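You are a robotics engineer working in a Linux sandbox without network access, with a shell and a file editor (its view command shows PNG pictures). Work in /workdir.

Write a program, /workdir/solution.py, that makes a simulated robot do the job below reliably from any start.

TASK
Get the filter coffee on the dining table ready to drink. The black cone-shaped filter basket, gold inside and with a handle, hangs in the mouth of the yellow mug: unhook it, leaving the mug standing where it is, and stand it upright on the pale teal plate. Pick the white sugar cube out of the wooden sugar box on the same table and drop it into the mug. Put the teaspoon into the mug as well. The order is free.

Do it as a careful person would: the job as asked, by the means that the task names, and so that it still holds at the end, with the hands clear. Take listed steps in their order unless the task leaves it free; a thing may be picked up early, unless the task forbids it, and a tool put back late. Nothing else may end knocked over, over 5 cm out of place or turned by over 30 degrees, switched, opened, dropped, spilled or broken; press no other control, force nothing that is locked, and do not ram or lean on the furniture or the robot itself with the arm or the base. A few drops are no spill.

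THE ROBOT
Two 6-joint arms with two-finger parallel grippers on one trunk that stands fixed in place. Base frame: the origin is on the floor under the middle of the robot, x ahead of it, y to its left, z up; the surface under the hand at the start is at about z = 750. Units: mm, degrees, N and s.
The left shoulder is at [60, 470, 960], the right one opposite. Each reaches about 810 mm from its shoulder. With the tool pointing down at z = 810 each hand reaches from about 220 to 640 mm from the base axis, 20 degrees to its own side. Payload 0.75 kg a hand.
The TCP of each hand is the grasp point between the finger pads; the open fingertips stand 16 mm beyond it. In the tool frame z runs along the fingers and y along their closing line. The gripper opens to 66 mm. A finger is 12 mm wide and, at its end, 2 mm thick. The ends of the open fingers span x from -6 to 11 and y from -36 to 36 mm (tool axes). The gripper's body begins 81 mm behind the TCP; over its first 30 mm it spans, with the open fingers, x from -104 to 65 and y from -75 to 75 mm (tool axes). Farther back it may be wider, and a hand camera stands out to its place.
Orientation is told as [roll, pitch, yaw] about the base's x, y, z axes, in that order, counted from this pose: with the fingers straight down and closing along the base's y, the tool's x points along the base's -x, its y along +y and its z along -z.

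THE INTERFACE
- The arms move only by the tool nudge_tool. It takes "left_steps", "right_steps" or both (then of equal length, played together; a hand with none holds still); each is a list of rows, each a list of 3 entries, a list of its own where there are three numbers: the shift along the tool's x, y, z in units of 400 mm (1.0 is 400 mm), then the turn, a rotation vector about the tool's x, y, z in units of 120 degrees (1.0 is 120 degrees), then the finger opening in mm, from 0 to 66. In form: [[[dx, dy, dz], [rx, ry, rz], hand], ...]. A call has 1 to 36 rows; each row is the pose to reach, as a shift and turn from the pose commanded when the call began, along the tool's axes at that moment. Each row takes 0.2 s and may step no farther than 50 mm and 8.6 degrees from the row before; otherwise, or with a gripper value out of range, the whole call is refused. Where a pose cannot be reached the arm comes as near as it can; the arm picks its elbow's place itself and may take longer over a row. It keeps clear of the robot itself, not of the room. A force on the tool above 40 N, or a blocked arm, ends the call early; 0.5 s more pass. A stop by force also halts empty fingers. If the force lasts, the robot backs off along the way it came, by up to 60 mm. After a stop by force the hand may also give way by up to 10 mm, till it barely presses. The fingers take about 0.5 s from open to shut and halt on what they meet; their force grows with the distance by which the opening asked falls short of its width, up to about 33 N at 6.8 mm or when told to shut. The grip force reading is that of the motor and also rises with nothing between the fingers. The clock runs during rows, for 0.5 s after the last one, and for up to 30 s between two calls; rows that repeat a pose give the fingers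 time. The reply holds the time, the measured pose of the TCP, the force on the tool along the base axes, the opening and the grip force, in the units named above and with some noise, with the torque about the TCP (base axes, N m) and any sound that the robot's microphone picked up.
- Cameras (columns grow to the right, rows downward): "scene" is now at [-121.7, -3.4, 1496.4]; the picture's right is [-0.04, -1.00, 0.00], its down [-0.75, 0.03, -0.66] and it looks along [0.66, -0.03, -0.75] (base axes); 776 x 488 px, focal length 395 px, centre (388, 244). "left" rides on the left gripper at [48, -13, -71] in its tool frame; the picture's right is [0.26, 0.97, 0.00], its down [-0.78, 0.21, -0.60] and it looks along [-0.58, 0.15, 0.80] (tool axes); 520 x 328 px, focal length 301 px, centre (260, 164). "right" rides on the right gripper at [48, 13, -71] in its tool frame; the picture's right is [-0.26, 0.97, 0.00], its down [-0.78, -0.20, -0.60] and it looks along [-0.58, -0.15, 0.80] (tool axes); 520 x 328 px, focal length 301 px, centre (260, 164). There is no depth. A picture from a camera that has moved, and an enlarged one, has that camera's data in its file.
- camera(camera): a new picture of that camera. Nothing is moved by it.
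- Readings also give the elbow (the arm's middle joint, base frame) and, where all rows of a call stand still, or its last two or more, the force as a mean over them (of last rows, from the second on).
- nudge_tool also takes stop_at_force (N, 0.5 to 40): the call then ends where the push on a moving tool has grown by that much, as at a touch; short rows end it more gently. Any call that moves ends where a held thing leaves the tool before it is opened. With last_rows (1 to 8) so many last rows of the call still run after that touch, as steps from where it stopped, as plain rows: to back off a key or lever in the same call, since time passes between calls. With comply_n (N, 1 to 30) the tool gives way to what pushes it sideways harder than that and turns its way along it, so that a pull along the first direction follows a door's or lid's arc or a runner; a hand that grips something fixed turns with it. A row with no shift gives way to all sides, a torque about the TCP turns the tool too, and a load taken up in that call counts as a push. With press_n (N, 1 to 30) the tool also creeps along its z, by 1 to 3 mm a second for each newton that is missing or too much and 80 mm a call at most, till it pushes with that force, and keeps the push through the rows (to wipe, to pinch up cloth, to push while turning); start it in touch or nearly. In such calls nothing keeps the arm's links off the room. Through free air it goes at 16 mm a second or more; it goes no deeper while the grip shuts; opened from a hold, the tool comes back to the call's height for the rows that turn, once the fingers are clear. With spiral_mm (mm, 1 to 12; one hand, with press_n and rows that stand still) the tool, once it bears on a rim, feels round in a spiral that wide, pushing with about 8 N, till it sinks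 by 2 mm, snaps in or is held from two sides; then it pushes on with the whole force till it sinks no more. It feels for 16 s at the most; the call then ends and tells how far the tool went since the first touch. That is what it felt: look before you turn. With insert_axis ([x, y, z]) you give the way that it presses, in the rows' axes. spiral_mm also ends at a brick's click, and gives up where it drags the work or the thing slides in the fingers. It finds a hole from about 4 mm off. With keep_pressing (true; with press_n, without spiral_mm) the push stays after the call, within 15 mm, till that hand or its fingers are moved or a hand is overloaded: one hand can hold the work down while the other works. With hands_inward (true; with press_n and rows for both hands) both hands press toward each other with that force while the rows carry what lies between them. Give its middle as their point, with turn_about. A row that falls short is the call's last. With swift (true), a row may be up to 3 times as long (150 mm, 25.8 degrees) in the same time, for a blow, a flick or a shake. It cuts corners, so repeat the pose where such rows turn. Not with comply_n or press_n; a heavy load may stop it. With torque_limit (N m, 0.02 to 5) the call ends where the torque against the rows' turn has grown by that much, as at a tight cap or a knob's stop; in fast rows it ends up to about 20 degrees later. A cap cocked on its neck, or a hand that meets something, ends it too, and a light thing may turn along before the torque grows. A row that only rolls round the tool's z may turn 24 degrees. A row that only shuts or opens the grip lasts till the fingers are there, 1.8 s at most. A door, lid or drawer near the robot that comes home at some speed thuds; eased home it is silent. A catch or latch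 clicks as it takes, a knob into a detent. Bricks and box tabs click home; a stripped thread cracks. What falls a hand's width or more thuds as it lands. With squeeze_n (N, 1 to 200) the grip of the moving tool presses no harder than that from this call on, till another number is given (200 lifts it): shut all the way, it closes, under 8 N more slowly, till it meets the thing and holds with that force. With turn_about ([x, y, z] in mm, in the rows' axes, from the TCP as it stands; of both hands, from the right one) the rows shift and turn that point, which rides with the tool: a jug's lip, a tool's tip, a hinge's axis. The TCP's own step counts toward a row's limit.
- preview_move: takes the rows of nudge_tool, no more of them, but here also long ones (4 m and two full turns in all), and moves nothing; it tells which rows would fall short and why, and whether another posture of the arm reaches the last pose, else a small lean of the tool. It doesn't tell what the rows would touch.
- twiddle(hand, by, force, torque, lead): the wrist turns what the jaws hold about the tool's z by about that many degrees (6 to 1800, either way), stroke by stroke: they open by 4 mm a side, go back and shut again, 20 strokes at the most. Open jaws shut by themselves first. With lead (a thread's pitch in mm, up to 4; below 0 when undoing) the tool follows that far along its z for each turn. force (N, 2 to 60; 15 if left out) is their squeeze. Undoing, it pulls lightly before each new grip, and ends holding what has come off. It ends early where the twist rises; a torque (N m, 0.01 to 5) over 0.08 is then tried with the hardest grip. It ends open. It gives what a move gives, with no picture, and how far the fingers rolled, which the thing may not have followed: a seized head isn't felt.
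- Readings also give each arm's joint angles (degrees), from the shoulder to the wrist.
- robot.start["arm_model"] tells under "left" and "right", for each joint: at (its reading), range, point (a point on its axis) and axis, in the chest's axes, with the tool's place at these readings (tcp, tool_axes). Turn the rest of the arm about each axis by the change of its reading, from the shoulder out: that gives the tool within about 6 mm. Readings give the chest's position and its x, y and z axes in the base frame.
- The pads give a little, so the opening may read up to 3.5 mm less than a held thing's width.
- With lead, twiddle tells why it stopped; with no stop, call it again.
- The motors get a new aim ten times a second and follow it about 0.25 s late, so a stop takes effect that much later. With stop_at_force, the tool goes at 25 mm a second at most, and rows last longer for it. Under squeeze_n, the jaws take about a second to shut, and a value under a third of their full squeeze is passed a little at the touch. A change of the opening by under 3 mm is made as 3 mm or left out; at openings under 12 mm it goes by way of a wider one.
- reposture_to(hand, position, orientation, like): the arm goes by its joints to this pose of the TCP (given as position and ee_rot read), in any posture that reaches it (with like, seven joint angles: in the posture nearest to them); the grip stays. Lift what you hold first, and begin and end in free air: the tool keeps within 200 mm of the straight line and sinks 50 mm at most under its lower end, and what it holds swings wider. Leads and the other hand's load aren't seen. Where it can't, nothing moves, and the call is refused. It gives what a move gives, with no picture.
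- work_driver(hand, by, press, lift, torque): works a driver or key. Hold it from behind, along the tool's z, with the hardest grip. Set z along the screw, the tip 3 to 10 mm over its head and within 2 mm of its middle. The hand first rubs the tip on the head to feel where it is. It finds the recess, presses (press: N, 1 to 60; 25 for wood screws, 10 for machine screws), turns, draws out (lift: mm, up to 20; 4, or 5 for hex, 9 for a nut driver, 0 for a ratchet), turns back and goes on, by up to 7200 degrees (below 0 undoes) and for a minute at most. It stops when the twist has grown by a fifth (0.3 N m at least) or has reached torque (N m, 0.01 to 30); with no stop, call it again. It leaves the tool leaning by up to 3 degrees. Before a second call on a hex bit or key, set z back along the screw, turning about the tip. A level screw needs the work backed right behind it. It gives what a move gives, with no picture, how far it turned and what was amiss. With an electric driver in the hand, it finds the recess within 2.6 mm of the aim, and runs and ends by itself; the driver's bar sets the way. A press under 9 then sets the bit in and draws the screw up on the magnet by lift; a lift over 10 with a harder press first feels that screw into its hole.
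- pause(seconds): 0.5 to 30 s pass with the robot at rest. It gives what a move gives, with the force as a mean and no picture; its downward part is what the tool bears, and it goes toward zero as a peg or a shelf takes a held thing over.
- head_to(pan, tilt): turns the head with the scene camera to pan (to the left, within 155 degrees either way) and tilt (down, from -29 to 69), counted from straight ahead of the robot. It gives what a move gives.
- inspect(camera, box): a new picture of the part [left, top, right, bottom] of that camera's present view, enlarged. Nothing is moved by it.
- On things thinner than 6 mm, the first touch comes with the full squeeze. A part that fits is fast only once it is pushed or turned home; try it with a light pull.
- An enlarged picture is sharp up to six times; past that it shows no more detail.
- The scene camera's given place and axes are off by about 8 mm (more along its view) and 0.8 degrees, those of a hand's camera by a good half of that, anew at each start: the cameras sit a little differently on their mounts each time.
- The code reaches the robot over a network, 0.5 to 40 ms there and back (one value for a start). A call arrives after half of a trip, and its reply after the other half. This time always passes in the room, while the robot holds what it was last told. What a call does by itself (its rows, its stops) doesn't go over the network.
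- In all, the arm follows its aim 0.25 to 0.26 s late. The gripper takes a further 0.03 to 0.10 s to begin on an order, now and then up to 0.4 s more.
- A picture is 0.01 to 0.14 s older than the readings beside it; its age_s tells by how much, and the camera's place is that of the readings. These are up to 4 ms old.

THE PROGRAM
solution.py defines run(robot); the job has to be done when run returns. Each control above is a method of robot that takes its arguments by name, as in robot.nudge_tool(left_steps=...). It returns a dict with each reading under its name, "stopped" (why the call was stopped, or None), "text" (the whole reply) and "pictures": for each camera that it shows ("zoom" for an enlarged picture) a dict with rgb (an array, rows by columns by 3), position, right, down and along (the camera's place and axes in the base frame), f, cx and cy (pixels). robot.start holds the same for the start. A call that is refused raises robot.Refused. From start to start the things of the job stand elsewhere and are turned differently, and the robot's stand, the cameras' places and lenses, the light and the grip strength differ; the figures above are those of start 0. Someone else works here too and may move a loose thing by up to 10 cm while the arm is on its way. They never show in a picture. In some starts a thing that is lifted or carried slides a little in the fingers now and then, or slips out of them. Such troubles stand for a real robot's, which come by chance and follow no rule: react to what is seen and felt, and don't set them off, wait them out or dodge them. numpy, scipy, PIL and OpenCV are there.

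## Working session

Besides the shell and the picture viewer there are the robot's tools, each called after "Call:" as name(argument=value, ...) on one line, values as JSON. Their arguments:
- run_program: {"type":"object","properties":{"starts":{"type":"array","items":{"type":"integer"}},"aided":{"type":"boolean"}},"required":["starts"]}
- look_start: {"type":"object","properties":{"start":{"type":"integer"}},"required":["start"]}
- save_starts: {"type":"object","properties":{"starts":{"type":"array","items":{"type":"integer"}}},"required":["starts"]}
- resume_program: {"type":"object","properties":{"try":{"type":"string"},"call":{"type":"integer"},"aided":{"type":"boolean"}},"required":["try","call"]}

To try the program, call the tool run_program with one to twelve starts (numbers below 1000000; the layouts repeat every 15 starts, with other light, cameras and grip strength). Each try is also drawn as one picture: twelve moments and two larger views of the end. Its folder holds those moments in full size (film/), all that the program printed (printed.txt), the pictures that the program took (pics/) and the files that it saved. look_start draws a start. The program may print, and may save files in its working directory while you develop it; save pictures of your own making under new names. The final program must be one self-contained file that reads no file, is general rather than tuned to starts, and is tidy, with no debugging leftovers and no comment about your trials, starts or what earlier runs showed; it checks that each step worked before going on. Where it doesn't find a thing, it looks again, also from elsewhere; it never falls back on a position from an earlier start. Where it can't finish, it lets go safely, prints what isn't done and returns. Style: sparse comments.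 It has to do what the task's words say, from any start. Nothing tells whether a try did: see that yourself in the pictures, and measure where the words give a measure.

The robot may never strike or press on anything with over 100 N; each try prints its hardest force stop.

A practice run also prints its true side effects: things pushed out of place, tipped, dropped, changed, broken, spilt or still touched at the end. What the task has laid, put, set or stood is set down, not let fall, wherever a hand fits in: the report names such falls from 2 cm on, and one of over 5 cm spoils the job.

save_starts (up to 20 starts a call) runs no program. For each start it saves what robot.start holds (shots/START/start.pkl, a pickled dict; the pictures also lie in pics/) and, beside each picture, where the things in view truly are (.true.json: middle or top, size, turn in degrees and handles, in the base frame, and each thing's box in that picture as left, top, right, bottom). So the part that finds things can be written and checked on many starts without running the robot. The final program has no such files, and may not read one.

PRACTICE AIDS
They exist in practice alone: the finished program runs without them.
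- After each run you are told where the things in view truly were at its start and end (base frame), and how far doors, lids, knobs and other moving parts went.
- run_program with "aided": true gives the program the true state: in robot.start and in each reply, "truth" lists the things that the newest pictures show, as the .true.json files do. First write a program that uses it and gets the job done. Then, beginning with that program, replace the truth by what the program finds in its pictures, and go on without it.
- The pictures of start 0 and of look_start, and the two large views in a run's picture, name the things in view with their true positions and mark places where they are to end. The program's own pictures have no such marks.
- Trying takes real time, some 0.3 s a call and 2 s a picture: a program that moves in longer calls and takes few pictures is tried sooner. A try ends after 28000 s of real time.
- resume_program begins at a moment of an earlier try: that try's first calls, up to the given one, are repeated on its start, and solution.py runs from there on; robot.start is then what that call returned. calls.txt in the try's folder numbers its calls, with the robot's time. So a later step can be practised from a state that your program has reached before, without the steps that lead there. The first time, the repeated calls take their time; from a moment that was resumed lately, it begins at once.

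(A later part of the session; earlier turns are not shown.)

```bash
cd /workdir; sed -n '/scene box ok/,$p' runs/011_start10/trace.txt | awk 'f||/cube/{f=1;print}' | cut -c1-190 | head -120
```

```text
     SEE 46 scene cube ok sc 0.57 seen 1.00 bo 0.85 sur 0 [634.9 137.9 756.1   0.    0.    0.9] [ 3.1  1.9 -0.7  0.3  0.1  0.3]
cube plan left 0.18290050232427713 [ 0.1 31.5 -1.6 28.5  0.6  0.2  5.1] -30.013401937929295
cube plan right 54.650451166836724 [270.9  10.   -0.5  34.    0.    0.    4.2] 46.600774433021705
  #47 t58.9 l 17 [567.8 137.2 833.5] [-1.1, -32.1, -0.8] F [-13.5, 11.1, 4.6] gap 28.1 follow travel close_in
  #48 inspect left None
     SEE 48 left cube ok sc 0.55 seen 1.00 bo 0.92 sur 5 [635.9 134.5 756.1   0.   -0.   -0.1] [-0.1  5.1 -2.1 -1.9  0.9 -0.2]
  #49 t60.5 l 5 [607.7 129.8 809.9] [-1.2, -32.8, -1.5] F [-18.1, 13.9, 2.7] gap 28.1 follow glide steer
  #50 inspect left None
     SEE 50 left cube ok sc 0.56 seen 1.00 bo 0.91 sur 1 [635.3 135.1 756.2   0.   -0.    0.3] [ 0.1  4.8 -2.5 -1.9  1.  -0.4]
  #51 t61.9 l 4 [624.3 131.6 781.1] [-0.7, -33.3, -1.7] F [-17.5, 12.5, 4.6] gap 28.1 follow glide steer
  #52 inspect left None
     SEE 52 left cube ok sc 0.44 seen 0.85 bo 0.93 sur 0 [635.3 134.7 756.2   0.1  -0.1   0.2] [ 0.1  4.9 -2.3 -2.1  1.  -0.4]
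  #53 t63.1 l 3 [635.5 129.4 764.1] [-0.6, -33.4, -1.8] F [-21.7, 15.7, 4.4] gap 28.1 follow glide steer
  #54 t64.3 l 2 [636.  129.2 764. ] [-0.6, -33.4, -1.7] F [-18.8, 15.1, 4.0] gap 14.8 grip take move_cube
  #55 t66.6 l 9 [601.  132.5 822.4] [-0.2, -33.4, -1.9] F [19.0, -15.2, -6.3] gap 14.8 follow glide shift
      * sugar cube [605.0, 142.0, 820.0] yaw 0.0 tilt 1 [814.0, 826.0]
  #56 t68.1 l 5 [599.9 133.7 865.4] [0.0, -33.5, -1.7] F [0.4, 0.7, -8.9] gap 14.8 follow glide shift
      * sugar cube [604.0, 142.0, 863.0] yaw 0.0 tilt 1 [856.0, 869.0]
mug plan left 0.03626325397656242 [557.6 -33.9 845. ] [-48.6  25.3 -42.9  21.2  28.6 -25.9]
  #57 t71.0 l 12 [557.1 -40.  894.4] [2.2, -46.3, -37.5] F [-17.3, 20.9, -0.5] gap 14.8 follow travel into_mug
      * sugar cube [565.0, -31.0, 892.0] yaw -34.0 tilt 14 [884.0, 900.0]
  #58 inspect scene None
     SEE 58 scene mug ok sc 0.30 seen 1.00 bo 0.65 sur 0 [557.2 -33.8 750.    0.   -0.2  -0.3] [ 3.2  6.5 -0.2  0.2  0.2 -0.3]
  #59 t72.9 l 6 [555.6 -40.6 850.6] [2.7, -46.5, -38.9] F [1.8, -2.8, 5.4] gap 14.8 follow glide steer
      * sugar cube [564.0, -31.0, 848.0] yaw -35.0 tilt 14 [840.0, 856.0]
  #60 t73.8 l 2 [558.  -37.4 844.6] [2.8, -46.0, -38.6] F [-10.1, 11.2, 2.7] gap 14.8 follow glide steer
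      * sugar cube [566.0, -28.0, 842.0] yaw -35.0 tilt 13 [835.0, 850.0]
  #61 t74.9 l 2 [558.1 -37.5 844.6] [2.8, -46.0, -38.7] F [-7.8, 8.2, 3.8] gap 29.6 grip let_go move_cube
      * sugar cube [579.0, -18.0, 764.0] yaw -8.0 tilt 90 [756.0, 772.0]
  #62 t76.9 l 7 [521.6 -10.1 887.8] [3.2, -45.7, -39.0] F [14.0, -19.2, -4.1] gap 29.6 follow glide shift
      * sugar cube [579.0, -16.0, 764.0] yaw -7.0 tilt 90 [756.0, 772.0]
  #63 t81.2 l 19 [ 331.3  395.1 1081.3] [0.8, -1.4, 0.0] F [12.4, -4.1, 5.3] gap 29.6 follow travel park
  #64 inspect scene None
     SEE 64 scene cube ok sc 0.12 seen 0.29 bo 0.96 sur 0 [567.4  -1.3 750.   -0.   -0.    0.3] [ 3.2  6.5 -0.2  0.2  0.2 -0.3]
  #65 inspect scene None
     SEE 65 scene mug ok sc 0.46 seen 1.00 bo 0.79 sur 2 [557.2 -32.8 750.    0.   -0.2   1.4] [ 3.6  6.4  0.   0.3  0.2 -0.3]
  #66 inspect scene None
     SEE 66 scene box ok sc 0.58 seen 1.00 bo 0.90 sur -1 [650.  134.6 750.   -0.1   0.5  -0.6] [ 3.4  6.4 -0.5  0.3  0.2 -0.3]
  #67 inspect scene None
     SEE 67 scene cube NO sc 0.08 seen 0.31 bo 0.53 sur 0 [728.2 198.4 756.    0.    0.    1.7] [ 3.4  6.4 -0.5  0.3  0.2 -0.3]
overlook left 0.1646243817660823 [611.  160.4 947.2] [ -29.2   42.7  -48.9   -0.9   53.7 -139. ]
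  #68 t86.9 l 22 [610.5 155.  952.1] [-19.4, 23.2, 106.4] F [-19.7, 11.3, -2.3] gap 65.9 follow travel overlook
  #69 camera left None
     SEE 69 left box ok sc 0.36 seen 0.74 bo 0.99 sur 2 [650.2 134.8 750.   -0.1   0.5  -0.5] [-2.7  2.4 -3.2 -2.3  1.  -0.2]
     SEE 69 left plate ok sc 0.21 seen 0.33 bo 0.96 sur 0 [414.9 154.  750.   -0.1  -0.2   0.1] [-2.5  2.5 -3.2 -2.3  1.  -0.2]
  #70 inspect left None
     SEE 70 left cube ok sc 0.12 seen 0.33 bo 0.69 sur 9524 [705.2 191.9 756.   -0.    0.   -9.4] [-2.5  2.5 -3.2 -2.3  1.  -0.2]
  #71 t92.3 l 22 [ 333.3  398.  1082. ] [1.1, -1.3, 0.2] F [11.6, -5.1, 5.2] gap 65.9 follow travel park
cube plan left 0.5583647111928852 [171.8 -34.7   0.6  34.    0.1   2.    4.6] -23.31915079026007
cube plan right 54.87194298725508 [-7.  18.   1.1 34.  -0.1 -0.8  4.4] 45.72855679055198
  #72 t101.8 l 35 [668.1 191.1 852.6] [-0.4, 35.9, 170.7] F [-19.5, 11.2, 1.3] gap 33.9 follow travel close_in
  #73 t103.1 l 4 [675.4 192.2 808.2] [-1.1, 36.1, 169.3] F [-17.8, 9.3, 4.7] gap 33.9 follow glide steer
  #74 t104.4 l 4 [696.9 188.9 782.6] [-1.6, 36.5, 169.6] F [-22.6, 11.3, 4.8] gap 33.9 follow glide steer
  #75 t105.5 l 3 [707.3 186.9 764.1] [-1.6, 36.5, 169.6] F [-25.0, 13.0, 6.3] gap 33.9 follow glide steer
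  #76 t106.7 l 2 [707.5 186.9 764.2] [-1.7, 36.5, 169.4] F [-24.0, 13.3, 4.5] gap 5.5 grip take move_cube
      * wooden sugar box [649.0, 153.0, 778.0] yaw -8.0 tilt 0 [750.0, 806.0]
  #77 t107.8 l 2 [707.6 186.5 764.3] [-1.5, 36.5, 169.4] F [-24.0, 12.0, 4.7] gap 35.5 grip take move_cube
  #78 t109.7 l 7 [669.4 195.  811.8] [-2.0, 35.5, 169.3] F [22.7, -11.9, -7.0] gap 35.5 follow glide shift
      * wooden sugar box [645.0, 154.0, 777.0] yaw -8.0 tilt 0 [750.0, 805.0]
  #79 t111.2 l 5 [667.7 195.4 855.8] [-1.7, 35.9, 169.6] F [-0.8, 1.0, -8.2] gap 35.5 follow glide shift
  #80 t118.8 l 35 [ 332.6  399.2 1081.6] [1.2, -1.4, -0.2] F [10.3, -3.5, 2.3] gap 35.5 follow travel park
  #81 inspect scene None
     SEE 81 scene mug ok sc 0.46 seen 1.00 bo 0.78 sur -1 [557.2 -32.5 750.    0.   -0.3   6.4] [ 3.6  6.1 -0.4  0.3  0.2 -0.3]
  #82 inspect scene None
     SEE 82 scene box ok sc 0.52 seen 0.96 bo 0.99 sur 490 [641.1 148.8 749.9   0.    0.2  -8.2] [ 2.9  6.1 -1.3  0.3  0.1 -0.2]
  #83 inspect scene None
     SEE 83 scene cube NO sc 0.06 seen 0.34 bo 0.64 sur 0 [711.8 208.8 755.9  -0.    0.  -12.1] [ 2.9  6.1 -1.3  0.3  0.1 -0.2]
overlook left 0.14914083092237623 [607.  171.3 946.1] [ -28.2   43.3  -49.6   -0.9   55.5 -138.4]
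  #84 t124.3 l 22 [608.  169.5 950.2] [-18.3, 21.6, 107.1] F [-16.9, 10.0, -2.1] gap 65.9 follow travel overlook
  #85 camera left None
     SEE 85 left box ok sc 0.35 seen 0.71 bo 1.00 sur 0 [641.2 148.9 749.9   0.    0.2  -8.2] [-3.7  1.9 -3.1 -2.1  0.9 -0.1]
     SEE 85 left plate ok sc 0.21 seen 0.30 bo 1.00 sur 0 [415.1 154.  749.9  -0.1  -0.3   0.1] [-3.6  2.2 -3.1 -2.2  0.8 -0.2]
  #86 inspect left None
     SEE 86 left cube ok sc 0.13 seen 0.31 bo 0.60 sur 72 [689.  202.3 755.9  -0.    0.   -6.5] [-3.6  2.  -3.1 -2.1  0.9 -0.2]
  #87 t129.7 l 22 [ 334.3  398.  1081.4] [0.9, -1.1, 0.0] F [10.4, -3.8, 3.7] gap 65.9 follow travel park
cube plan left 0.4906740014652933 [-12.3  29.9  -4.9  33.   -1.2  -1.7   5.8] -23.05332138002458
cube plan right 54.891113599375586 [-7.4 15.9  0.5 34.  -0.1 -1.6  4.5] 46.907833733997
  #88 t135.2 l 16 [629.6 215.1 837.4] [-4.3, -30.4, -11.4] F [-16.7, 9.2, 1.9] gap 33.1 follow travel close_in
  #89 t136.6 l 4 [663.2 208.  812.4] [-3.5, -31.4, -11.6] F [-20.8, 8.5, 1.9] gap 33.1 follow glide steer
  #90 t137.9 l 4 [681.6 203.6 783.3] [-3.7, -31.0, -11.3] F [-24.7, 10.1, 3.2] gap 33.1 follow glide steer
  #91 t139.0 l 3 [690.  200.4 764.8] [-3.6, -31.0, -11.3] F [-25.5, 11.0, 4.4] gap 33.1 follow glide steer
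  #92 t139.9 l 2 [692.6 198.8 766. ] [-3.6, -31.0, -11.3] F [-25.8, 13.0, 4.0] gap 33.1 follow glide steer
  #93 t140.9 l 2 [689.8 199.6 759.5] [-3.3, -30.9, -11.7] F [29.6, -12.6, -7.4] gap 33.1 follow glide steer
  #94 t141.8 l 2 [690.9 199.2 762.5] [-3.3, -30.9, -11.7] F [1.9, 0.5, -7.7] gap 33.1 follow glide steer
  #95 t142.7 l 2 [691.5 198.9 766. ] [-3.3, -31.2, -11.6] F [12.8, -5.1, -8.5] gap 33.1 follow glide steer
  #96 t143.7 l 2 [691.5 198.8 766.3] [-3.3, -31.2, -11.6] F [15.5, -6.2, -6.6] gap 33.1 follow glide steer
  #97 t144.6 l 2 [689.7 196.8 765.1] [-4.3, -30.9, -11.1] F [10.4, -5.7, -6.8] gap 33.1 follow glide steer
  #98 t145.5 l 2 [691.5 199.5 763.7] [-3.5, -31.1, -11.6] F [-25.9, 11.1, 4.8] gap 33.1 follow glide steer
  #99 t146.8 l 2 [691.7 200.2 763.8] [-3.3, -31.0, -11.8] F [-22.3, 9.8, 3.8] gap 5.5 grip take move_cube
      * wooden sugar box [644.0, 166.0, 782.0] yaw -12.0 tilt 5 [750.0, 814.0]
  #100 t147.9 l 2 [691.8 200.2 763.7] [-3.3, -31.0, -11.8] F [-12.8, 6.7, 2.7] gap 35.5 grip take move_cube
      * wooden sugar box [644.0, 165.0, 777.0] yaw -12.0 tilt 0 [750.0, 805.0]
  #101 t149.9 l 7 [659.4 214.6 812.1] [-3.0, -30.4, -11.8] F [24.2, -10.6, -5.3] gap 35.5 follow glide shift
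      * wooden sugar box [642.0, 166.0, 777.0] yaw -11.0 tilt 0 [750.0, 805.0]
  #102 t151.4 l 5 [659.3 215.4 857. ] [-2.8, -30.3, -11.6] F [0.7, 0.3, -9.1] gap 35.5 follow glide shift
  #103 t155.3 l 17 [ 335.1  399.4 1081.2] [0.9, -1.1, 0.1] F [12.3, -4.0, 4.4] gap 35.5 follow travel park
  #104 inspect scene None
     SEE 104 scene mug ok sc 0.46 seen 1.00 bo 0.78 sur -2 [557.6 -32.5 750.1   0.   -0.4  11.3] [ 3.1  6.2 -1.1  0.3  0.1 -0.3]
  #105 inspect scene None
     SEE 105 scene box ok sc 0.53 seen 0.93 bo 0.98 sur 186 [638.4 160.4 749.8   0.1   0.2 -11.7] [ 2.4  6.3 -1.7  0.2  0.1 -0.2]
  #106 inspect scene None
     SEE 106 scene cube NO sc 0.04 seen 0.35 bo 0.62 sur 0 [718.  217.3 755.8  -0.    0.  -11.3] [ 2.4  6.3 -1.7  0.2  0.1 -0.2]
overlook left 0.14281353313559883 [605.8 180.7 949.8] [ -27.3   43.9  -49.4   -1.    57.1 -138.1]
  #107 t160.8 l 22 [607.8 180.1 954.2] [-17.6, 21.0, 107.5] F [-16.9, 9.9, -2.4] gap 65.9 follow travel overlook
  #108 camera left None
     SEE 108 left box ok sc 0.35 seen 0.71 bo 0.97 sur 0 [638.5 160.4 749.8   0.1   0.2 -11.8] [-4.1  1.8 -2.5 -2.   0.7 -0.3]
     SEE 108 left plate ok sc 0.19 seen 0.26 bo 1.00 sur 0 [415.3 153.9 749.9  -0.1  -0.3   0.1] [-3.9  2.  -2.4 -2.1  0.8 -0.3]
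  #109 inspect left None
     SEE 109 left cube ok sc 0.11 seen 0.32 bo 0.65 sur 41 [701.3 208.7 755.8  -0.   -0.  -12.7] [-3.8  1.8 -2.3 -2.   0.8 -0.3]
  #110 t166.2 l 22 [ 334.1  399.2 1081.1] [0.9, -1.1, 0.0] F [11.5, -4.3, 3.4] gap 65.9 follow travel park
cube plan left 0.5516041691309012 [171.1 -34.6  -2.   34.    0.4   2.1   5.2] -22.168220032453306
cube plan right 54.89930842204464 [-11.5  17.7   1.2  34.   -0.2  -1.7   4.4] 46.62152857374662
  #111 t175.7 l 35 [665.8 206.1 852.6] [-3.8, 35.6, 167.9] F [-10.6, 5.3, 2.7] gap 33.9 follow travel close_in
  #112 t177.0 l 4 [672.5 206.  810.2] [-4.3, 35.7, 167.1] F [-9.1, 3.7, 5.8] gap 33.9 follow glide steer
  #113 t178.3 l 4 [691.7 205.7 781.4] [-4.2, 35.8, 167.3] F [-22.0, 11.2, 3.2] gap 33.9 follow glide steer
  #114 t179.5 l 3 [705.3 204.9 764.3] [-4.5, 36.0, 167.5] F [-25.0, 11.3, 7.5] gap 33.9 follow glide steer
      * wooden sugar box [644.0, 166.0, 777.0] yaw -12.0 tilt 0 [750.0, 805.0]
  #115 t180.4 l 2 [705.9 205.1 764.2] [-4.7, 35.8, 167.5] F [-23.2, 12.0, 7.2] gap 33.9 follow glide steer
  #116 t181.3 l 2 [706.1 205.1 764.1] [-4.6, 35.8, 167.2] F [24.6, -13.9, -4.4] gap 33.9 follow glide steer
  #117 t182.2 l 2 [704.7 205.6 764.4] [-4.6, 35.9, 167.3] F [25.5, -13.1, -5.1] gap 33.9 follow glide steer
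```

```bash
cd /workdir; for s in 7 11; do echo ==== $s; awk 'f||/scene spoon/{f=1;print}' runs/011_start$s/trace.txt | grep -v "touch_down$" | cut -c1-170 | head -90; done
```

```text
==== 7
     SEE 79 scene spoon ok sc 0.56 seen 1.00 bo 0.95 sur 0 [ 390.4 -179.6  750.     0.    -0.    90.3] [ 1.2 -4.5 -0.4 -0.1 -0.2 -0.2]
  #80 inspect scene None
     SEE 80 scene mug ok sc 0.46 seen 1.00 bo 0.78 sur -0 [462.6 -31.  750.   -0.1  -0.2   0.5] [ 1.5 -4.5 -0.2 -0.1 -0.1 -0.2]
  #81 inspect scene None
spoon plan right 0.02915251941519406 0.02915251941519406 180 -28 [  21.6   48.5 -106.2   55.1   35.6   71.2]
spoon plan right 0.016326167024859436 0.06717379072351519 180 -16 [  27.7   49.3 -101.2   28.3   35.9  101.4]
spoon plan right 0.005545035809969316 0.1514637567180568 180 0 [ 35.4  46.7 -92.6   2.   46.5 130.6]
spoon plan right 0.030180187905321613 0.18018018790532161 0 36 [  19.    47.1 -107.6   69.2   39.6 -124. ]
spoon plan right 0.016446235043447794 0.21644623504344782 0 20 [  26.8   49.3 -101.7   36.1   35.5  -86. ]
  #82 t105.7 r 19 [ 393.3 -248.2  846.2] [-5.4, 30.2, -97.1] F [3.8, -0.2, 6.3] gap 30.0 follow travel close_in
  #83 inspect right None
     SEE 83 right spoon ok sc 0.22 seen 0.43 bo 0.98 sur 15 [ 391.9 -177.4  750.    -0.    -0.    90.1] [-4.1  1.   0.4 -2.8 -2.6 -6. ]
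  #84 t107.3 r 5 [ 395.5 -237.2  791.1] [-6.9, 30.1, -99.7] F [-1.9, -3.0, 5.6] gap 30.0 follow glide steer
  #85 inspect right None
     SEE 85 right spoon ok sc 0.20 seen 0.37 bo 0.95 sur 1 [ 391.3 -177.   750.    -0.    -0.    89.9] [-3.9  0.6 -0.2 -2.7 -2.5 -6. ]
  #86 t108.6 r 3 [ 392.5 -226.1  765.7] [-6.9, 29.5, -99.8] F [-10.1, -5.8, 6.6] gap 30.0 follow glide steer
  #87 t109.5 r 2 [ 394.6 -223.9  766.8] [-6.7, 29.6, -99.8] F [-3.2, -1.6, -6.9] gap 30.0 follow glide steer
  #88 inspect right None
     SEE 88 right spoon ok sc 0.21 seen 0.39 bo 0.98 sur 0 [ 391.2 -177.   750.    -0.    -0.    89.9] [-3.9  0.6 -0.6 -2.6 -2.5 -6. ]
  #89 t110.5 r 2 [ 396.4 -218.2  762.7] [-6.0, 29.8, -98.9] F [-10.8, -5.7, 6.1] gap 30.0 follow glide steer
  #90 t111.4 r 2 [ 397.1 -218.3  760.9] [-5.8, 30.1, -99.0] F [0.7, 1.2, 5.7] gap 30.0 follow glide steer
  #91 t112.3 r 2 [ 395.  -219.7  759.6] [-6.4, 29.8, -99.9] F [0.6, 2.3, 3.8] gap 30.0 follow glide steer
  #95 t115.8 r 1 [ 397.9 -217.2  758.1] [-6.2, 29.8, -99.9] F [-10.3, -15.1, 14.1] gap 29.4 touch_down move_spoon place_spoon
  #96 t117.0 r 2 [ 393.9 -210.   758.2] [-6.2, 30.1, -99.1] F [-6.9, -3.7, 5.7] gap 10.8 grip take move_spoon
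      * teaspoon [387.0, -174.0, 754.0] yaw 92.0 tilt 0 [750.0, 757.0]
  #97 t119.3 r 9 [ 390.9 -211.8  823.8] [-6.8, 29.5, -98.8] F [-2.8, 1.0, -9.9] gap 10.8 follow glide shift
      * teaspoon [385.0, -176.0, 820.0] yaw 92.0 tilt 1 [816.0, 824.0]
  #98 t120.8 r 5 [ 393.  -212.7  867.8] [-6.8, 29.3, -98.7] F [-1.8, 1.4, -11.1] gap 10.8 follow glide shift
      * teaspoon [388.0, -176.0, 864.0] yaw 92.0 tilt 1 [860.0, 868.0]
mug plan right 0.01501401598273561 [461.2 -14.6 866.9] [ 34.   34.3 -58.6  57.2  57.2 -86.3]
  #99 t128.2 r 34 [462.    7.8 971.3] [11.3, -49.0, 86.2] F [-21.4, -15.3, -4.2] gap 10.8 follow travel into_mug
      * teaspoon [459.0, 5.0, 931.0] yaw -81.0 tilt 77 [867.0, 996.0]
  #100 inspect scene None
     SEE 100 scene mug ok sc 0.43 seen 1.00 bo 0.76 sur -0 [463.7 -29.8 750.   -0.   -0.3   1.2] [ 1.9 -5.9 -1.9  0.1 -0.2 -0.1]
  #101 t131.3 r 12 [465.5 -12.8 872.1] [11.0, -49.6, 86.7] F [5.2, 3.7, 6.8] gap 10.8 follow glide steer
      * teaspoon [462.0, -17.0, 831.0] yaw -80.0 tilt 77 [767.0, 896.0]
  #102 t132.3 r 2 [465.8 -12.7 871.5] [10.5, -50.4, 86.0] F [18.8, 13.0, -0.6] gap 10.8 follow glide steer
      * sugar cube [464.0, -29.0, 762.0] yaw 39.0 tilt 4 [756.0, 769.0]
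  #103 t133.8 r 5 [463.5 -15.7 901.8] [12.0, -48.7, 85.3] F [-1.4, 0.7, -9.2] gap 10.8 follow glide shift
      * sugar cube [463.0, -30.0, 762.0] yaw 39.0 tilt 0 [756.0, 768.0]
      * teaspoon [460.0, -22.0, 862.0] yaw -85.0 tilt 75 [797.0, 926.0]
  #104 t135.3 r 5 [463.4 -17.6 947.6] [11.9, -48.6, 85.4] F [-1.6, -0.2, -9.8] gap 10.8 follow glide shift
      * teaspoon [460.0, -23.0, 908.0] yaw -85.0 tilt 75 [843.0, 972.0]
  #105 t136.8 r 5 [462.4 -18.7 991.2] [11.9, -48.3, 86.0] F [-1.5, 0.2, -9.2] gap 10.5 follow glide shift
      * teaspoon [460.0, -23.0, 952.0] yaw -85.0 tilt 75 [888.0, 1016.0]
  #106 t144.2 r 34 [ 393.1 -251.   822.5] [-7.1, 30.4, -99.3] F [11.6, 4.7, -6.9] gap 10.5 follow travel put_back
      * teaspoon [388.0, -216.0, 820.0] yaw 91.0 tilt 2 [814.0, 826.0]
  #107 t146.5 r 9 [ 395.6 -215.9  764.2] [-6.7, 29.7, -99.6] F [-9.9, -5.3, 7.1] gap 10.5 follow glide steer
      * teaspoon [390.0, -180.0, 761.0] yaw 91.0 tilt 2 [755.0, 766.0]
  #108 t147.4 r 2 [ 398.3 -214.9  761.8] [-5.7, 30.0, -99.3] F [4.3, 0.4, 5.1] gap 10.5 follow glide steer
      * teaspoon [393.0, -179.0, 759.0] yaw 91.0 tilt 2 [753.0, 764.0]
  #109 t148.4 r 2 [ 394.8 -215.5  760.2] [-6.2, 29.8, -99.2] F [-1.0, 0.4, 4.5] gap 10.5 follow glide steer
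      * teaspoon [389.0, -180.0, 757.0] yaw 91.0 tilt 1 [752.0, 762.0]
      * teaspoon [389.0, -180.0, 754.0] yaw 90.0 tilt 1 [750.0, 758.0]
  #113 t152.0 r 1 [ 396.1 -214.9  758.1] [-6.5, 29.7, -99.5] F [-3.1, -1.8, 6.2] gap 10.5 touch_down put_back move_spoon
  #114 t153.2 r 2 [ 393.2 -214.6  758.3] [-7.0, 29.7, -99.4] F [-6.7, -3.6, 14.6] gap 33.6 grip let_go move_spoon
      * teaspoon [391.0, -179.0, 753.0] yaw 90.0 tilt 0 [750.0, 757.0]
  #115 t154.9 r 6 [ 393.7 -219.7  802.5] [-7.3, 29.0, -100.0] F [-1.9, 0.4, -10.7] gap 35.7 follow glide shift
  #116 t156.4 r 5 [ 393.9 -220.3  847.4] [-7.1, 29.0, -99.8] F [2.3, 1.4, -9.7] gap 35.7 follow glide shift
  #117 t160.7 r 19 [ 334.4 -400.4 1077.8] [2.4, 3.9, -5.5] F [1.5, 1.2, -8.6] gap 35.7 follow travel park
  #118 inspect scene None
     SEE 118 scene mug ok sc 0.45 seen 1.00 bo 0.79 sur -0 [463.6 -29.7 750.   -0.   -0.3   1.2] [ 2.2 -6.  -1.6  0.1 -0.2 -0.1]
  #119 inspect scene None
! mouth [np.int64(58), np.int64(11), np.int64(0)]
  #120 inspect scene None
  #121 inspect scene None
     SEE 121 scene spoon ok sc 0.58 seen 1.00 bo 0.93 sur 0 [ 392.  -177.6  750.     0.    -0.    90.5] [ 2.3 -6.  -1.5  0.1 -0.2 -0.1]
  #122 inspect scene None
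     SEE 122 scene mug ok sc 0.44 seen 1.00 bo 0.78 sur -0 [463.5 -29.7 750.   -0.   -0.4   1.2] [ 2.5 -6.  -1.3  0.1 -0.2 -0.1]
  #123 inspect scene None
spoon plan right 0.028126740689525257 0.028126740689525257 180 -28 [  22.2   47.8 -104.4   54.5   36.1   73.5]
spoon plan right 0.014725107635826355 0.06738079899580783 180 -16 [ 28.1  48.6 -99.3  28.2  36.9 102.9]
spoon plan right 0.005292649816044779 0.1497303881659119 180 0 [ 35.5  45.7 -90.4   2.6  47.8 130.9]
spoon plan right 0.02986547919430613 0.17986547919430612 0 36 [  19.6   46.6 -106.    68.7   39.9 -121.7]
spoon plan right 0.014853240657037019 0.21500459537151345 0 20 [ 27.2  48.5 -99.8  35.8  36.5 -84.3]
  #124 t171.4 r 19 [ 398.1 -241.3  846.7] [-6.4, 30.6, -98.1] F [2.5, 0.5, 6.2] gap 29.7 follow travel close_in
  #125 inspect right None
     SEE 125 right spoon ok sc 0.28 seen 0.47 bo 0.99 sur 0 [ 391.9 -177.6  750.    -0.    -0.    90.4] [-4.8 -0.3 -1.1 -2.8 -2.4 -6.2]
  #126 t173.0 r 5 [ 397.7 -236.7  793.3] [-6.4, 29.8, -99.2] F [4.9, 0.5, 5.9] gap 29.7 follow glide steer
  #127 inspect right None
     SEE 127 right spoon ok sc 0.21 seen 0.37 bo 0.96 sur 0 [ 391.6 -177.5  750.    -0.    -0.    90.3] [-4.5 -0.4 -2.  -2.8 -2.2 -6.1]
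  #128 t174.2 r 3 [ 392.3 -224.7  767.6] [-6.9, 29.4, -100.0] F [-10.7, -6.7, 6.1] gap 29.7 follow glide steer
  #129 t175.1 r 2 [ 397.5 -223.4  770. ] [-6.0, 29.7, -99.1] F [-13.4, -3.9, 5.2] gap 29.7 follow glide steer
  #130 inspect right None
     SEE 130 right spoon ok sc 0.21 seen 0.41 bo 1.00 sur 0 [ 391.6 -177.4  750.    -0.    -0.    90.4] [-4.6 -0.5 -2.5 -2.7 -2.2 -6.1]
  #131 t176.2 r 2 [ 395.3 -220.5  761.4] [-6.4, 29.8, -99.4] F [-10.1, -5.3, 7.5] gap 29.7 follow glide steer
  #136 t180.6 r 1 [ 397.5 -214.3  758. ] [-6.3, 29.6, -99.6] F [-4.9, -0.8, 7.9] gap 29.7 touch_down move_spoon place_spoon
  #137 t181.7 r 2 [ 398.  -214.8  757.9] [-6.3, 29.6, -99.6] F [1.5, 0.4, 7.1] gap 10.8 grip take move_spoon
  #138 t184.0 r 9 [ 394.4 -216.4  821.5] [-7.2, 28.8, -100.0] F [-1.8, 0.3, -11.1] gap 10.8 follow glide shift
      * teaspoon [390.0, -180.0, 817.0] yaw 91.0 tilt 0 [813.0, 821.0]
==== 11
     SEE 90 scene spoon ok sc 0.57 seen 1.00 bo 0.95 sur 0 [ 485.6 -131.4  750.     0.    -0.    89.3] [ 2.4 -0.1  4.2  0.3 -0.2 -0.1]
  #91 inspect scene None
     SEE 91 scene mug ok sc 0.46 seen 1.00 bo 0.88 sur -0 [559.3  17.2 750.1   0.   -0.2   0.2] [ 2.6 -0.1  4.6  0.3 -0.2 -0.1]
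  #92 inspect scene None
spoon plan right 0.02253364280098038 0.041365170988876855 180 -28 [ 24.1  37.1 -79.6  41.6  42.3  88. ]
spoon plan right 0.008862135279387139 0.09974987395807815 180 -16 [ 28.4  36.4 -73.4  21.5  46.9 108.2]
spoon plan right 0.004780730271462016 0.25799536650553445 180 0 [ 33.9  32.1 -62.1   2.2  60.1 126.4]
spoon plan right 0.028229184019165666 0.17822918401916565 0 36 [  22.2   36.7  -81.6   54.9   43.  -104.6]
spoon plan right 0.008598343798876727 0.24946873032569022 0 20 [ 27.8  36.6 -74.1  27.2  45.5 -76.3]
  #93 t112.3 r 19 [ 483.1 -195.9  847.5] [-2.1, 29.9, -94.1] F [-15.0, -6.8, 3.6] gap 30.1 follow travel close_in
  #94 inspect right None
     SEE 94 right spoon ok sc 0.21 seen 0.42 bo 0.98 sur 5 [ 488.7 -131.2  749.9    0.    -0.    89.7] [-5.7 -1.6 -4.2 -2.9 -0.8 -0.9]
  #95 t114.0 r 5 [ 494.9 -187.5  795.9] [-2.4, 30.3, -93.7] F [-16.5, -5.7, 3.8] gap 30.1 follow glide steer
  #96 inspect right None
     SEE 96 right spoon ok sc 0.20 seen 0.38 bo 1.00 sur 0 [ 489.1 -131.3  749.9    0.    -0.    89.6] [-6.  -1.4 -4.3 -3.1 -0.9 -0.8]
  #97 t115.2 r 3 [ 495.  -176.6  772.7] [-2.4, 30.3, -93.7] F [-15.3, -7.4, 5.4] gap 30.1 follow glide steer
  #98 inspect right None
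     SEE 98 right spoon ok sc 0.21 seen 0.40 bo 0.97 sur 0 [ 489.2 -131.3  749.9    0.    -0.    89.6] [-6.1 -1.4 -4.4 -3.1 -1.  -0.8]
  #99 t116.2 r 2 [ 495.3 -172.1  763.6] [-2.4, 30.2, -94.0] F [-17.0, -7.4, 5.0] gap 30.1 follow glide steer
  #104 t120.6 r 1 [ 496.8 -168.1  758.3] [-2.5, 30.1, -94.3] F [6.6, -0.1, 6.9] gap 29.2 touch_down move_spoon place_spoon
  #105 t121.7 r 2 [ 497.  -167.3  758.1] [-2.2, 30.2, -94.1] F [9.2, 2.3, 3.2] gap 10.8 grip take move_spoon
      * teaspoon [491.0, -128.0, 754.0] yaw 91.0 tilt 0 [750.0, 757.0]
  #106 t124.0 r 9 [ 493.  -168.2  822.3] [-3.2, 29.7, -93.9] F [-3.9, -1.3, -8.8] gap 10.8 follow glide shift
      * teaspoon [488.0, -130.0, 817.0] yaw 92.0 tilt 1 [813.0, 821.0]
  #107 t125.7 r 5 [ 492.2 -169.2  866.8] [-3.0, 29.7, -93.9] F [-2.9, -0.9, -8.3] gap 10.8 follow glide shift
      * teaspoon [488.0, -131.0, 861.0] yaw 91.0 tilt 1 [857.0, 866.0]
mug plan right 0.040673038863557144 [546.6  15.7 867. ] [  31.6   23.3  -46.5   78.4   48.5 -112.7]
  #108 t133.5 r 36 [527.4  13.3 975.2] [-24.9, -63.8, 112.6] F [-20.1, -14.0, 0.6] gap 10.8 follow travel into_mug
      * teaspoon [529.0, 21.0, 932.0] yaw 9.0 tilt 92 [866.0, 999.0]
  #109 t134.2 r 1 [527.5  13.5 975.5] [-25.1, -63.8, 112.8] F [-19.2, -13.7, 0.6] gap 10.8 follow travel into_mug
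  #110 inspect scene None
     SEE 110 scene mug ok sc 0.43 seen 1.00 bo 0.83 sur -0 [561.9  17.3 750.1   0.   -0.3   0. ] [ 4.6 -2.   4.   0.3 -0.2  0. ]
  #111 t137.2 r 12 [551.4  20.6 878.4] [-26.2, -64.3, 113.9] F [-21.6, -13.0, 7.8] gap 10.8 follow glide steer
      * sugar cube [570.0, 29.0, 764.0] yaw 46.0 tilt 90 [756.0, 772.0]
      * teaspoon [551.0, 28.0, 835.0] yaw 9.0 tilt 92 [769.0, 902.0]
  #112 t138.2 r 2 [553.3  20.7 877.7] [-27.3, -64.4, 114.4] F [1.3, 2.8, 8.3] gap 10.8 follow glide steer
      * sugar cube [571.0, 29.0, 764.0] yaw -62.0 tilt 90 [755.0, 772.0]
      * teaspoon [553.0, 28.0, 835.0] yaw 8.0 tilt 91 [769.0, 901.0]
  #113 t139.9 r 6 [554.1  15.  907.6] [-23.9, -63.0, 111.0] F [-0.8, -0.1, -9.5] gap 10.8 follow glide shift
      * sugar cube [571.0, 29.0, 764.0] yaw 86.0 tilt 90 [756.0, 772.0]
      * teaspoon [555.0, 23.0, 865.0] yaw 8.0 tilt 91 [799.0, 932.0]
  #114 t141.4 r 5 [553.7  16.  953.3] [-24.3, -63.2, 111.8] F [-2.9, -0.4, -8.6] gap 10.8 follow glide shift
      * sugar cube [571.0, 29.0, 764.0] yaw 81.0 tilt 90 [756.0, 772.0]
      * teaspoon [555.0, 24.0, 911.0] yaw 9.0 tilt 92 [844.0, 977.0]
  #115 t142.9 r 5 [554.2  14.7 997.7] [-23.6, -63.0, 111.2] F [-3.3, -1.2, -9.7] gap 10.8 follow glide shift
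      * teaspoon [557.0, 22.0, 955.0] yaw 7.0 tilt 91 [889.0, 1022.0]
  #116 t150.5 r 35 [ 496.4 -202.4  830. ] [-2.3, 30.9, -93.2] F [16.1, 5.8, -3.1] gap 10.8 follow travel put_back
      * teaspoon [491.0, -164.0, 825.0] yaw 92.0 tilt 0 [821.0, 829.0]
  #117 t152.8 r 9 [ 492.  -170.7  765.4] [-2.9, 30.3, -93.9] F [-16.0, -8.5, 5.6] gap 10.8 follow glide steer
      * teaspoon [486.0, -132.0, 760.0] yaw 91.0 tilt 1 [756.0, 765.0]
  #118 t153.7 r 2 [ 497.1 -168.7  764.9] [-2.3, 29.9, -94.0] F [-10.7, -6.3, 5.9] gap 10.8 follow glide steer
      * teaspoon [491.0, -130.0, 760.0] yaw 91.0 tilt 1 [755.0, 764.0]
      * teaspoon [489.0, -129.0, 756.0] yaw 92.0 tilt 1 [752.0, 760.0]
      * teaspoon [489.0, -129.0, 754.0] yaw 91.0 tilt 1 [750.0, 758.0]
      * teaspoon [491.0, -129.0, 754.0] yaw 91.0 tilt 0 [750.0, 757.0]
  #125 t160.0 r 1 [ 496.6 -167.4  758. ] [-2.1, 30.4, -93.9] F [6.6, 3.8, 7.2] gap 10.6 touch_down put_back move_spoon
  #126 t161.1 r 2 [ 490.6 -167.2  758.4] [-3.0, 30.0, -93.5] F [-6.0, -2.5, 13.7] gap 33.8 grip let_go move_spoon
  #127 t162.9 r 6 [ 493.1 -171.3  804.2] [-2.6, 29.7, -93.5] F [-3.8, -0.9, -8.8] gap 35.6 follow glide shift
  #128 t164.4 r 5 [ 492.8 -172.5  848. ] [-2.7, 29.6, -93.6] F [-3.9, 0.0, -10.3] gap 35.6 follow glide shift
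  #129 t168.7 r 19 [ 335.7 -399.5 1084.1] [3.7, 1.5, -0.5] F [14.8, 3.7, 6.2] gap 35.6 follow travel park
  #130 inspect scene None
     SEE 130 scene mug ok sc 0.46 seen 1.00 bo 0.88 sur -0 [561.9  17.2 750.1   0.   -0.3  -0.1] [ 4.8 -2.   4.3  0.3 -0.2  0. ]
  #131 inspect scene None
! mouth [np.int64(4), np.int64(0), np.int64(0)]
  #132 inspect scene None
  #133 inspect scene None
     SEE 133 scene spoon ok sc 0.59 seen 1.00 bo 0.94 sur 0 [ 489.1 -130.5  750.     0.    -0.    90.4] [ 4.8 -2.   4.3  0.3 -0.2  0. ]
  #134 inspect scene None
     SEE 134 scene mug ok sc 0.46 seen 1.00 bo 0.88 sur -0 [561.8  17.2 750.1   0.   -0.4  -0.1] [ 5.  -1.9  4.6  0.3 -0.2  0. ]
  #135 inspect scene None
spoon plan right 0.021416297781283938 0.03768432561721785 180 -28 [ 23.3  35.  -75.6  41.2  45.4  87.2]
spoon plan right 0.008404849744965718 0.10703480032975013 180 -16 [ 27.6  34.3 -69.3  22.   50.  106.3]
spoon plan right 0.005068389318022107 0.2855655673517278 180 0 [ 33.2  29.8 -57.6   3.1  63.1 123.6]
spoon plan right 0.027281655368980508 0.1772816553689805 0 36 [  21.5   34.6  -77.8   54.    45.9 -104.8]
spoon plan right 0.008004127277238158 0.2492034399415489 0 20 [ 27.1  34.5 -70.1  27.5  48.7 -78. ]
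  #136 t179.3 r 19 [ 493.1 -192.9  849. ] [-2.5, 30.9, -92.5] F [-16.5, -8.0, 2.4] gap 29.7 follow travel close_in
  #137 inspect right None
     SEE 137 right spoon ok sc 0.24 seen 0.46 bo 1.00 sur 0 [ 489.1 -130.5  750.     0.    -0.    90.4] [-6.8 -1.7 -4.4 -3.1 -0.9 -0.8]
  #138 t181.0 r 5 [ 496.2 -187.3  795.9] [-2.6, 30.2, -92.9] F [-14.0, -6.1, 4.7] gap 29.7 follow glide steer
  #139 inspect right None
     SEE 139 right spoon ok sc 0.19 seen 0.38 bo 0.98 sur 0 [ 489.  -130.6  750.     0.    -0.    90.4] [-6.7 -1.6 -4.8 -3.1 -0.9 -0.7]
  #140 t182.2 r 3 [ 496.3 -177.2  771.9] [-2.6, 30.2, -92.9] F [-15.8, -8.0, 5.3] gap 29.7 follow glide steer
  #141 inspect right None
     SEE 141 right spoon ok sc 0.20 seen 0.39 bo 0.98 sur 0 [ 489.1 -130.6  750.     0.    -0.    90.4] [-6.9 -1.5 -5.  -3.1 -0.9 -0.7]
  #142 t183.2 r 2 [ 496.8 -171.   764.6] [-2.0, 30.1, -92.8] F [-15.3, -6.7, 6.4] gap 29.7 follow glide steer
  #148 t188.5 r 1 [ 498.4 -167.   758.5] [-2.2, 30.4, -93.3] F [8.8, 2.8, 4.1] gap 30.2 touch_down move_spoon place_spoon
  #149 t189.7 r 2 [ 498.4 -167.5  758.5] [-2.1, 30.5, -93.2] F [15.1, 4.9, 4.8] gap 10.8 grip take move_spoon
  #150 t192.0 r 9 [ 490.9 -169.6  821.7] [-3.9, 29.5, -93.4] F [-2.8, 0.2, -9.2] gap 10.6 follow glide shift
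      * teaspoon [485.0, -132.0, 816.0] yaw 93.0 tilt 2 [812.0, 821.0]
  #151 t193.5 r 5 [ 491.9 -169.5  866.6] [-3.4, 29.6, -92.5] F [-3.2, -0.2, -10.0] gap 10.6 follow glide shift
```

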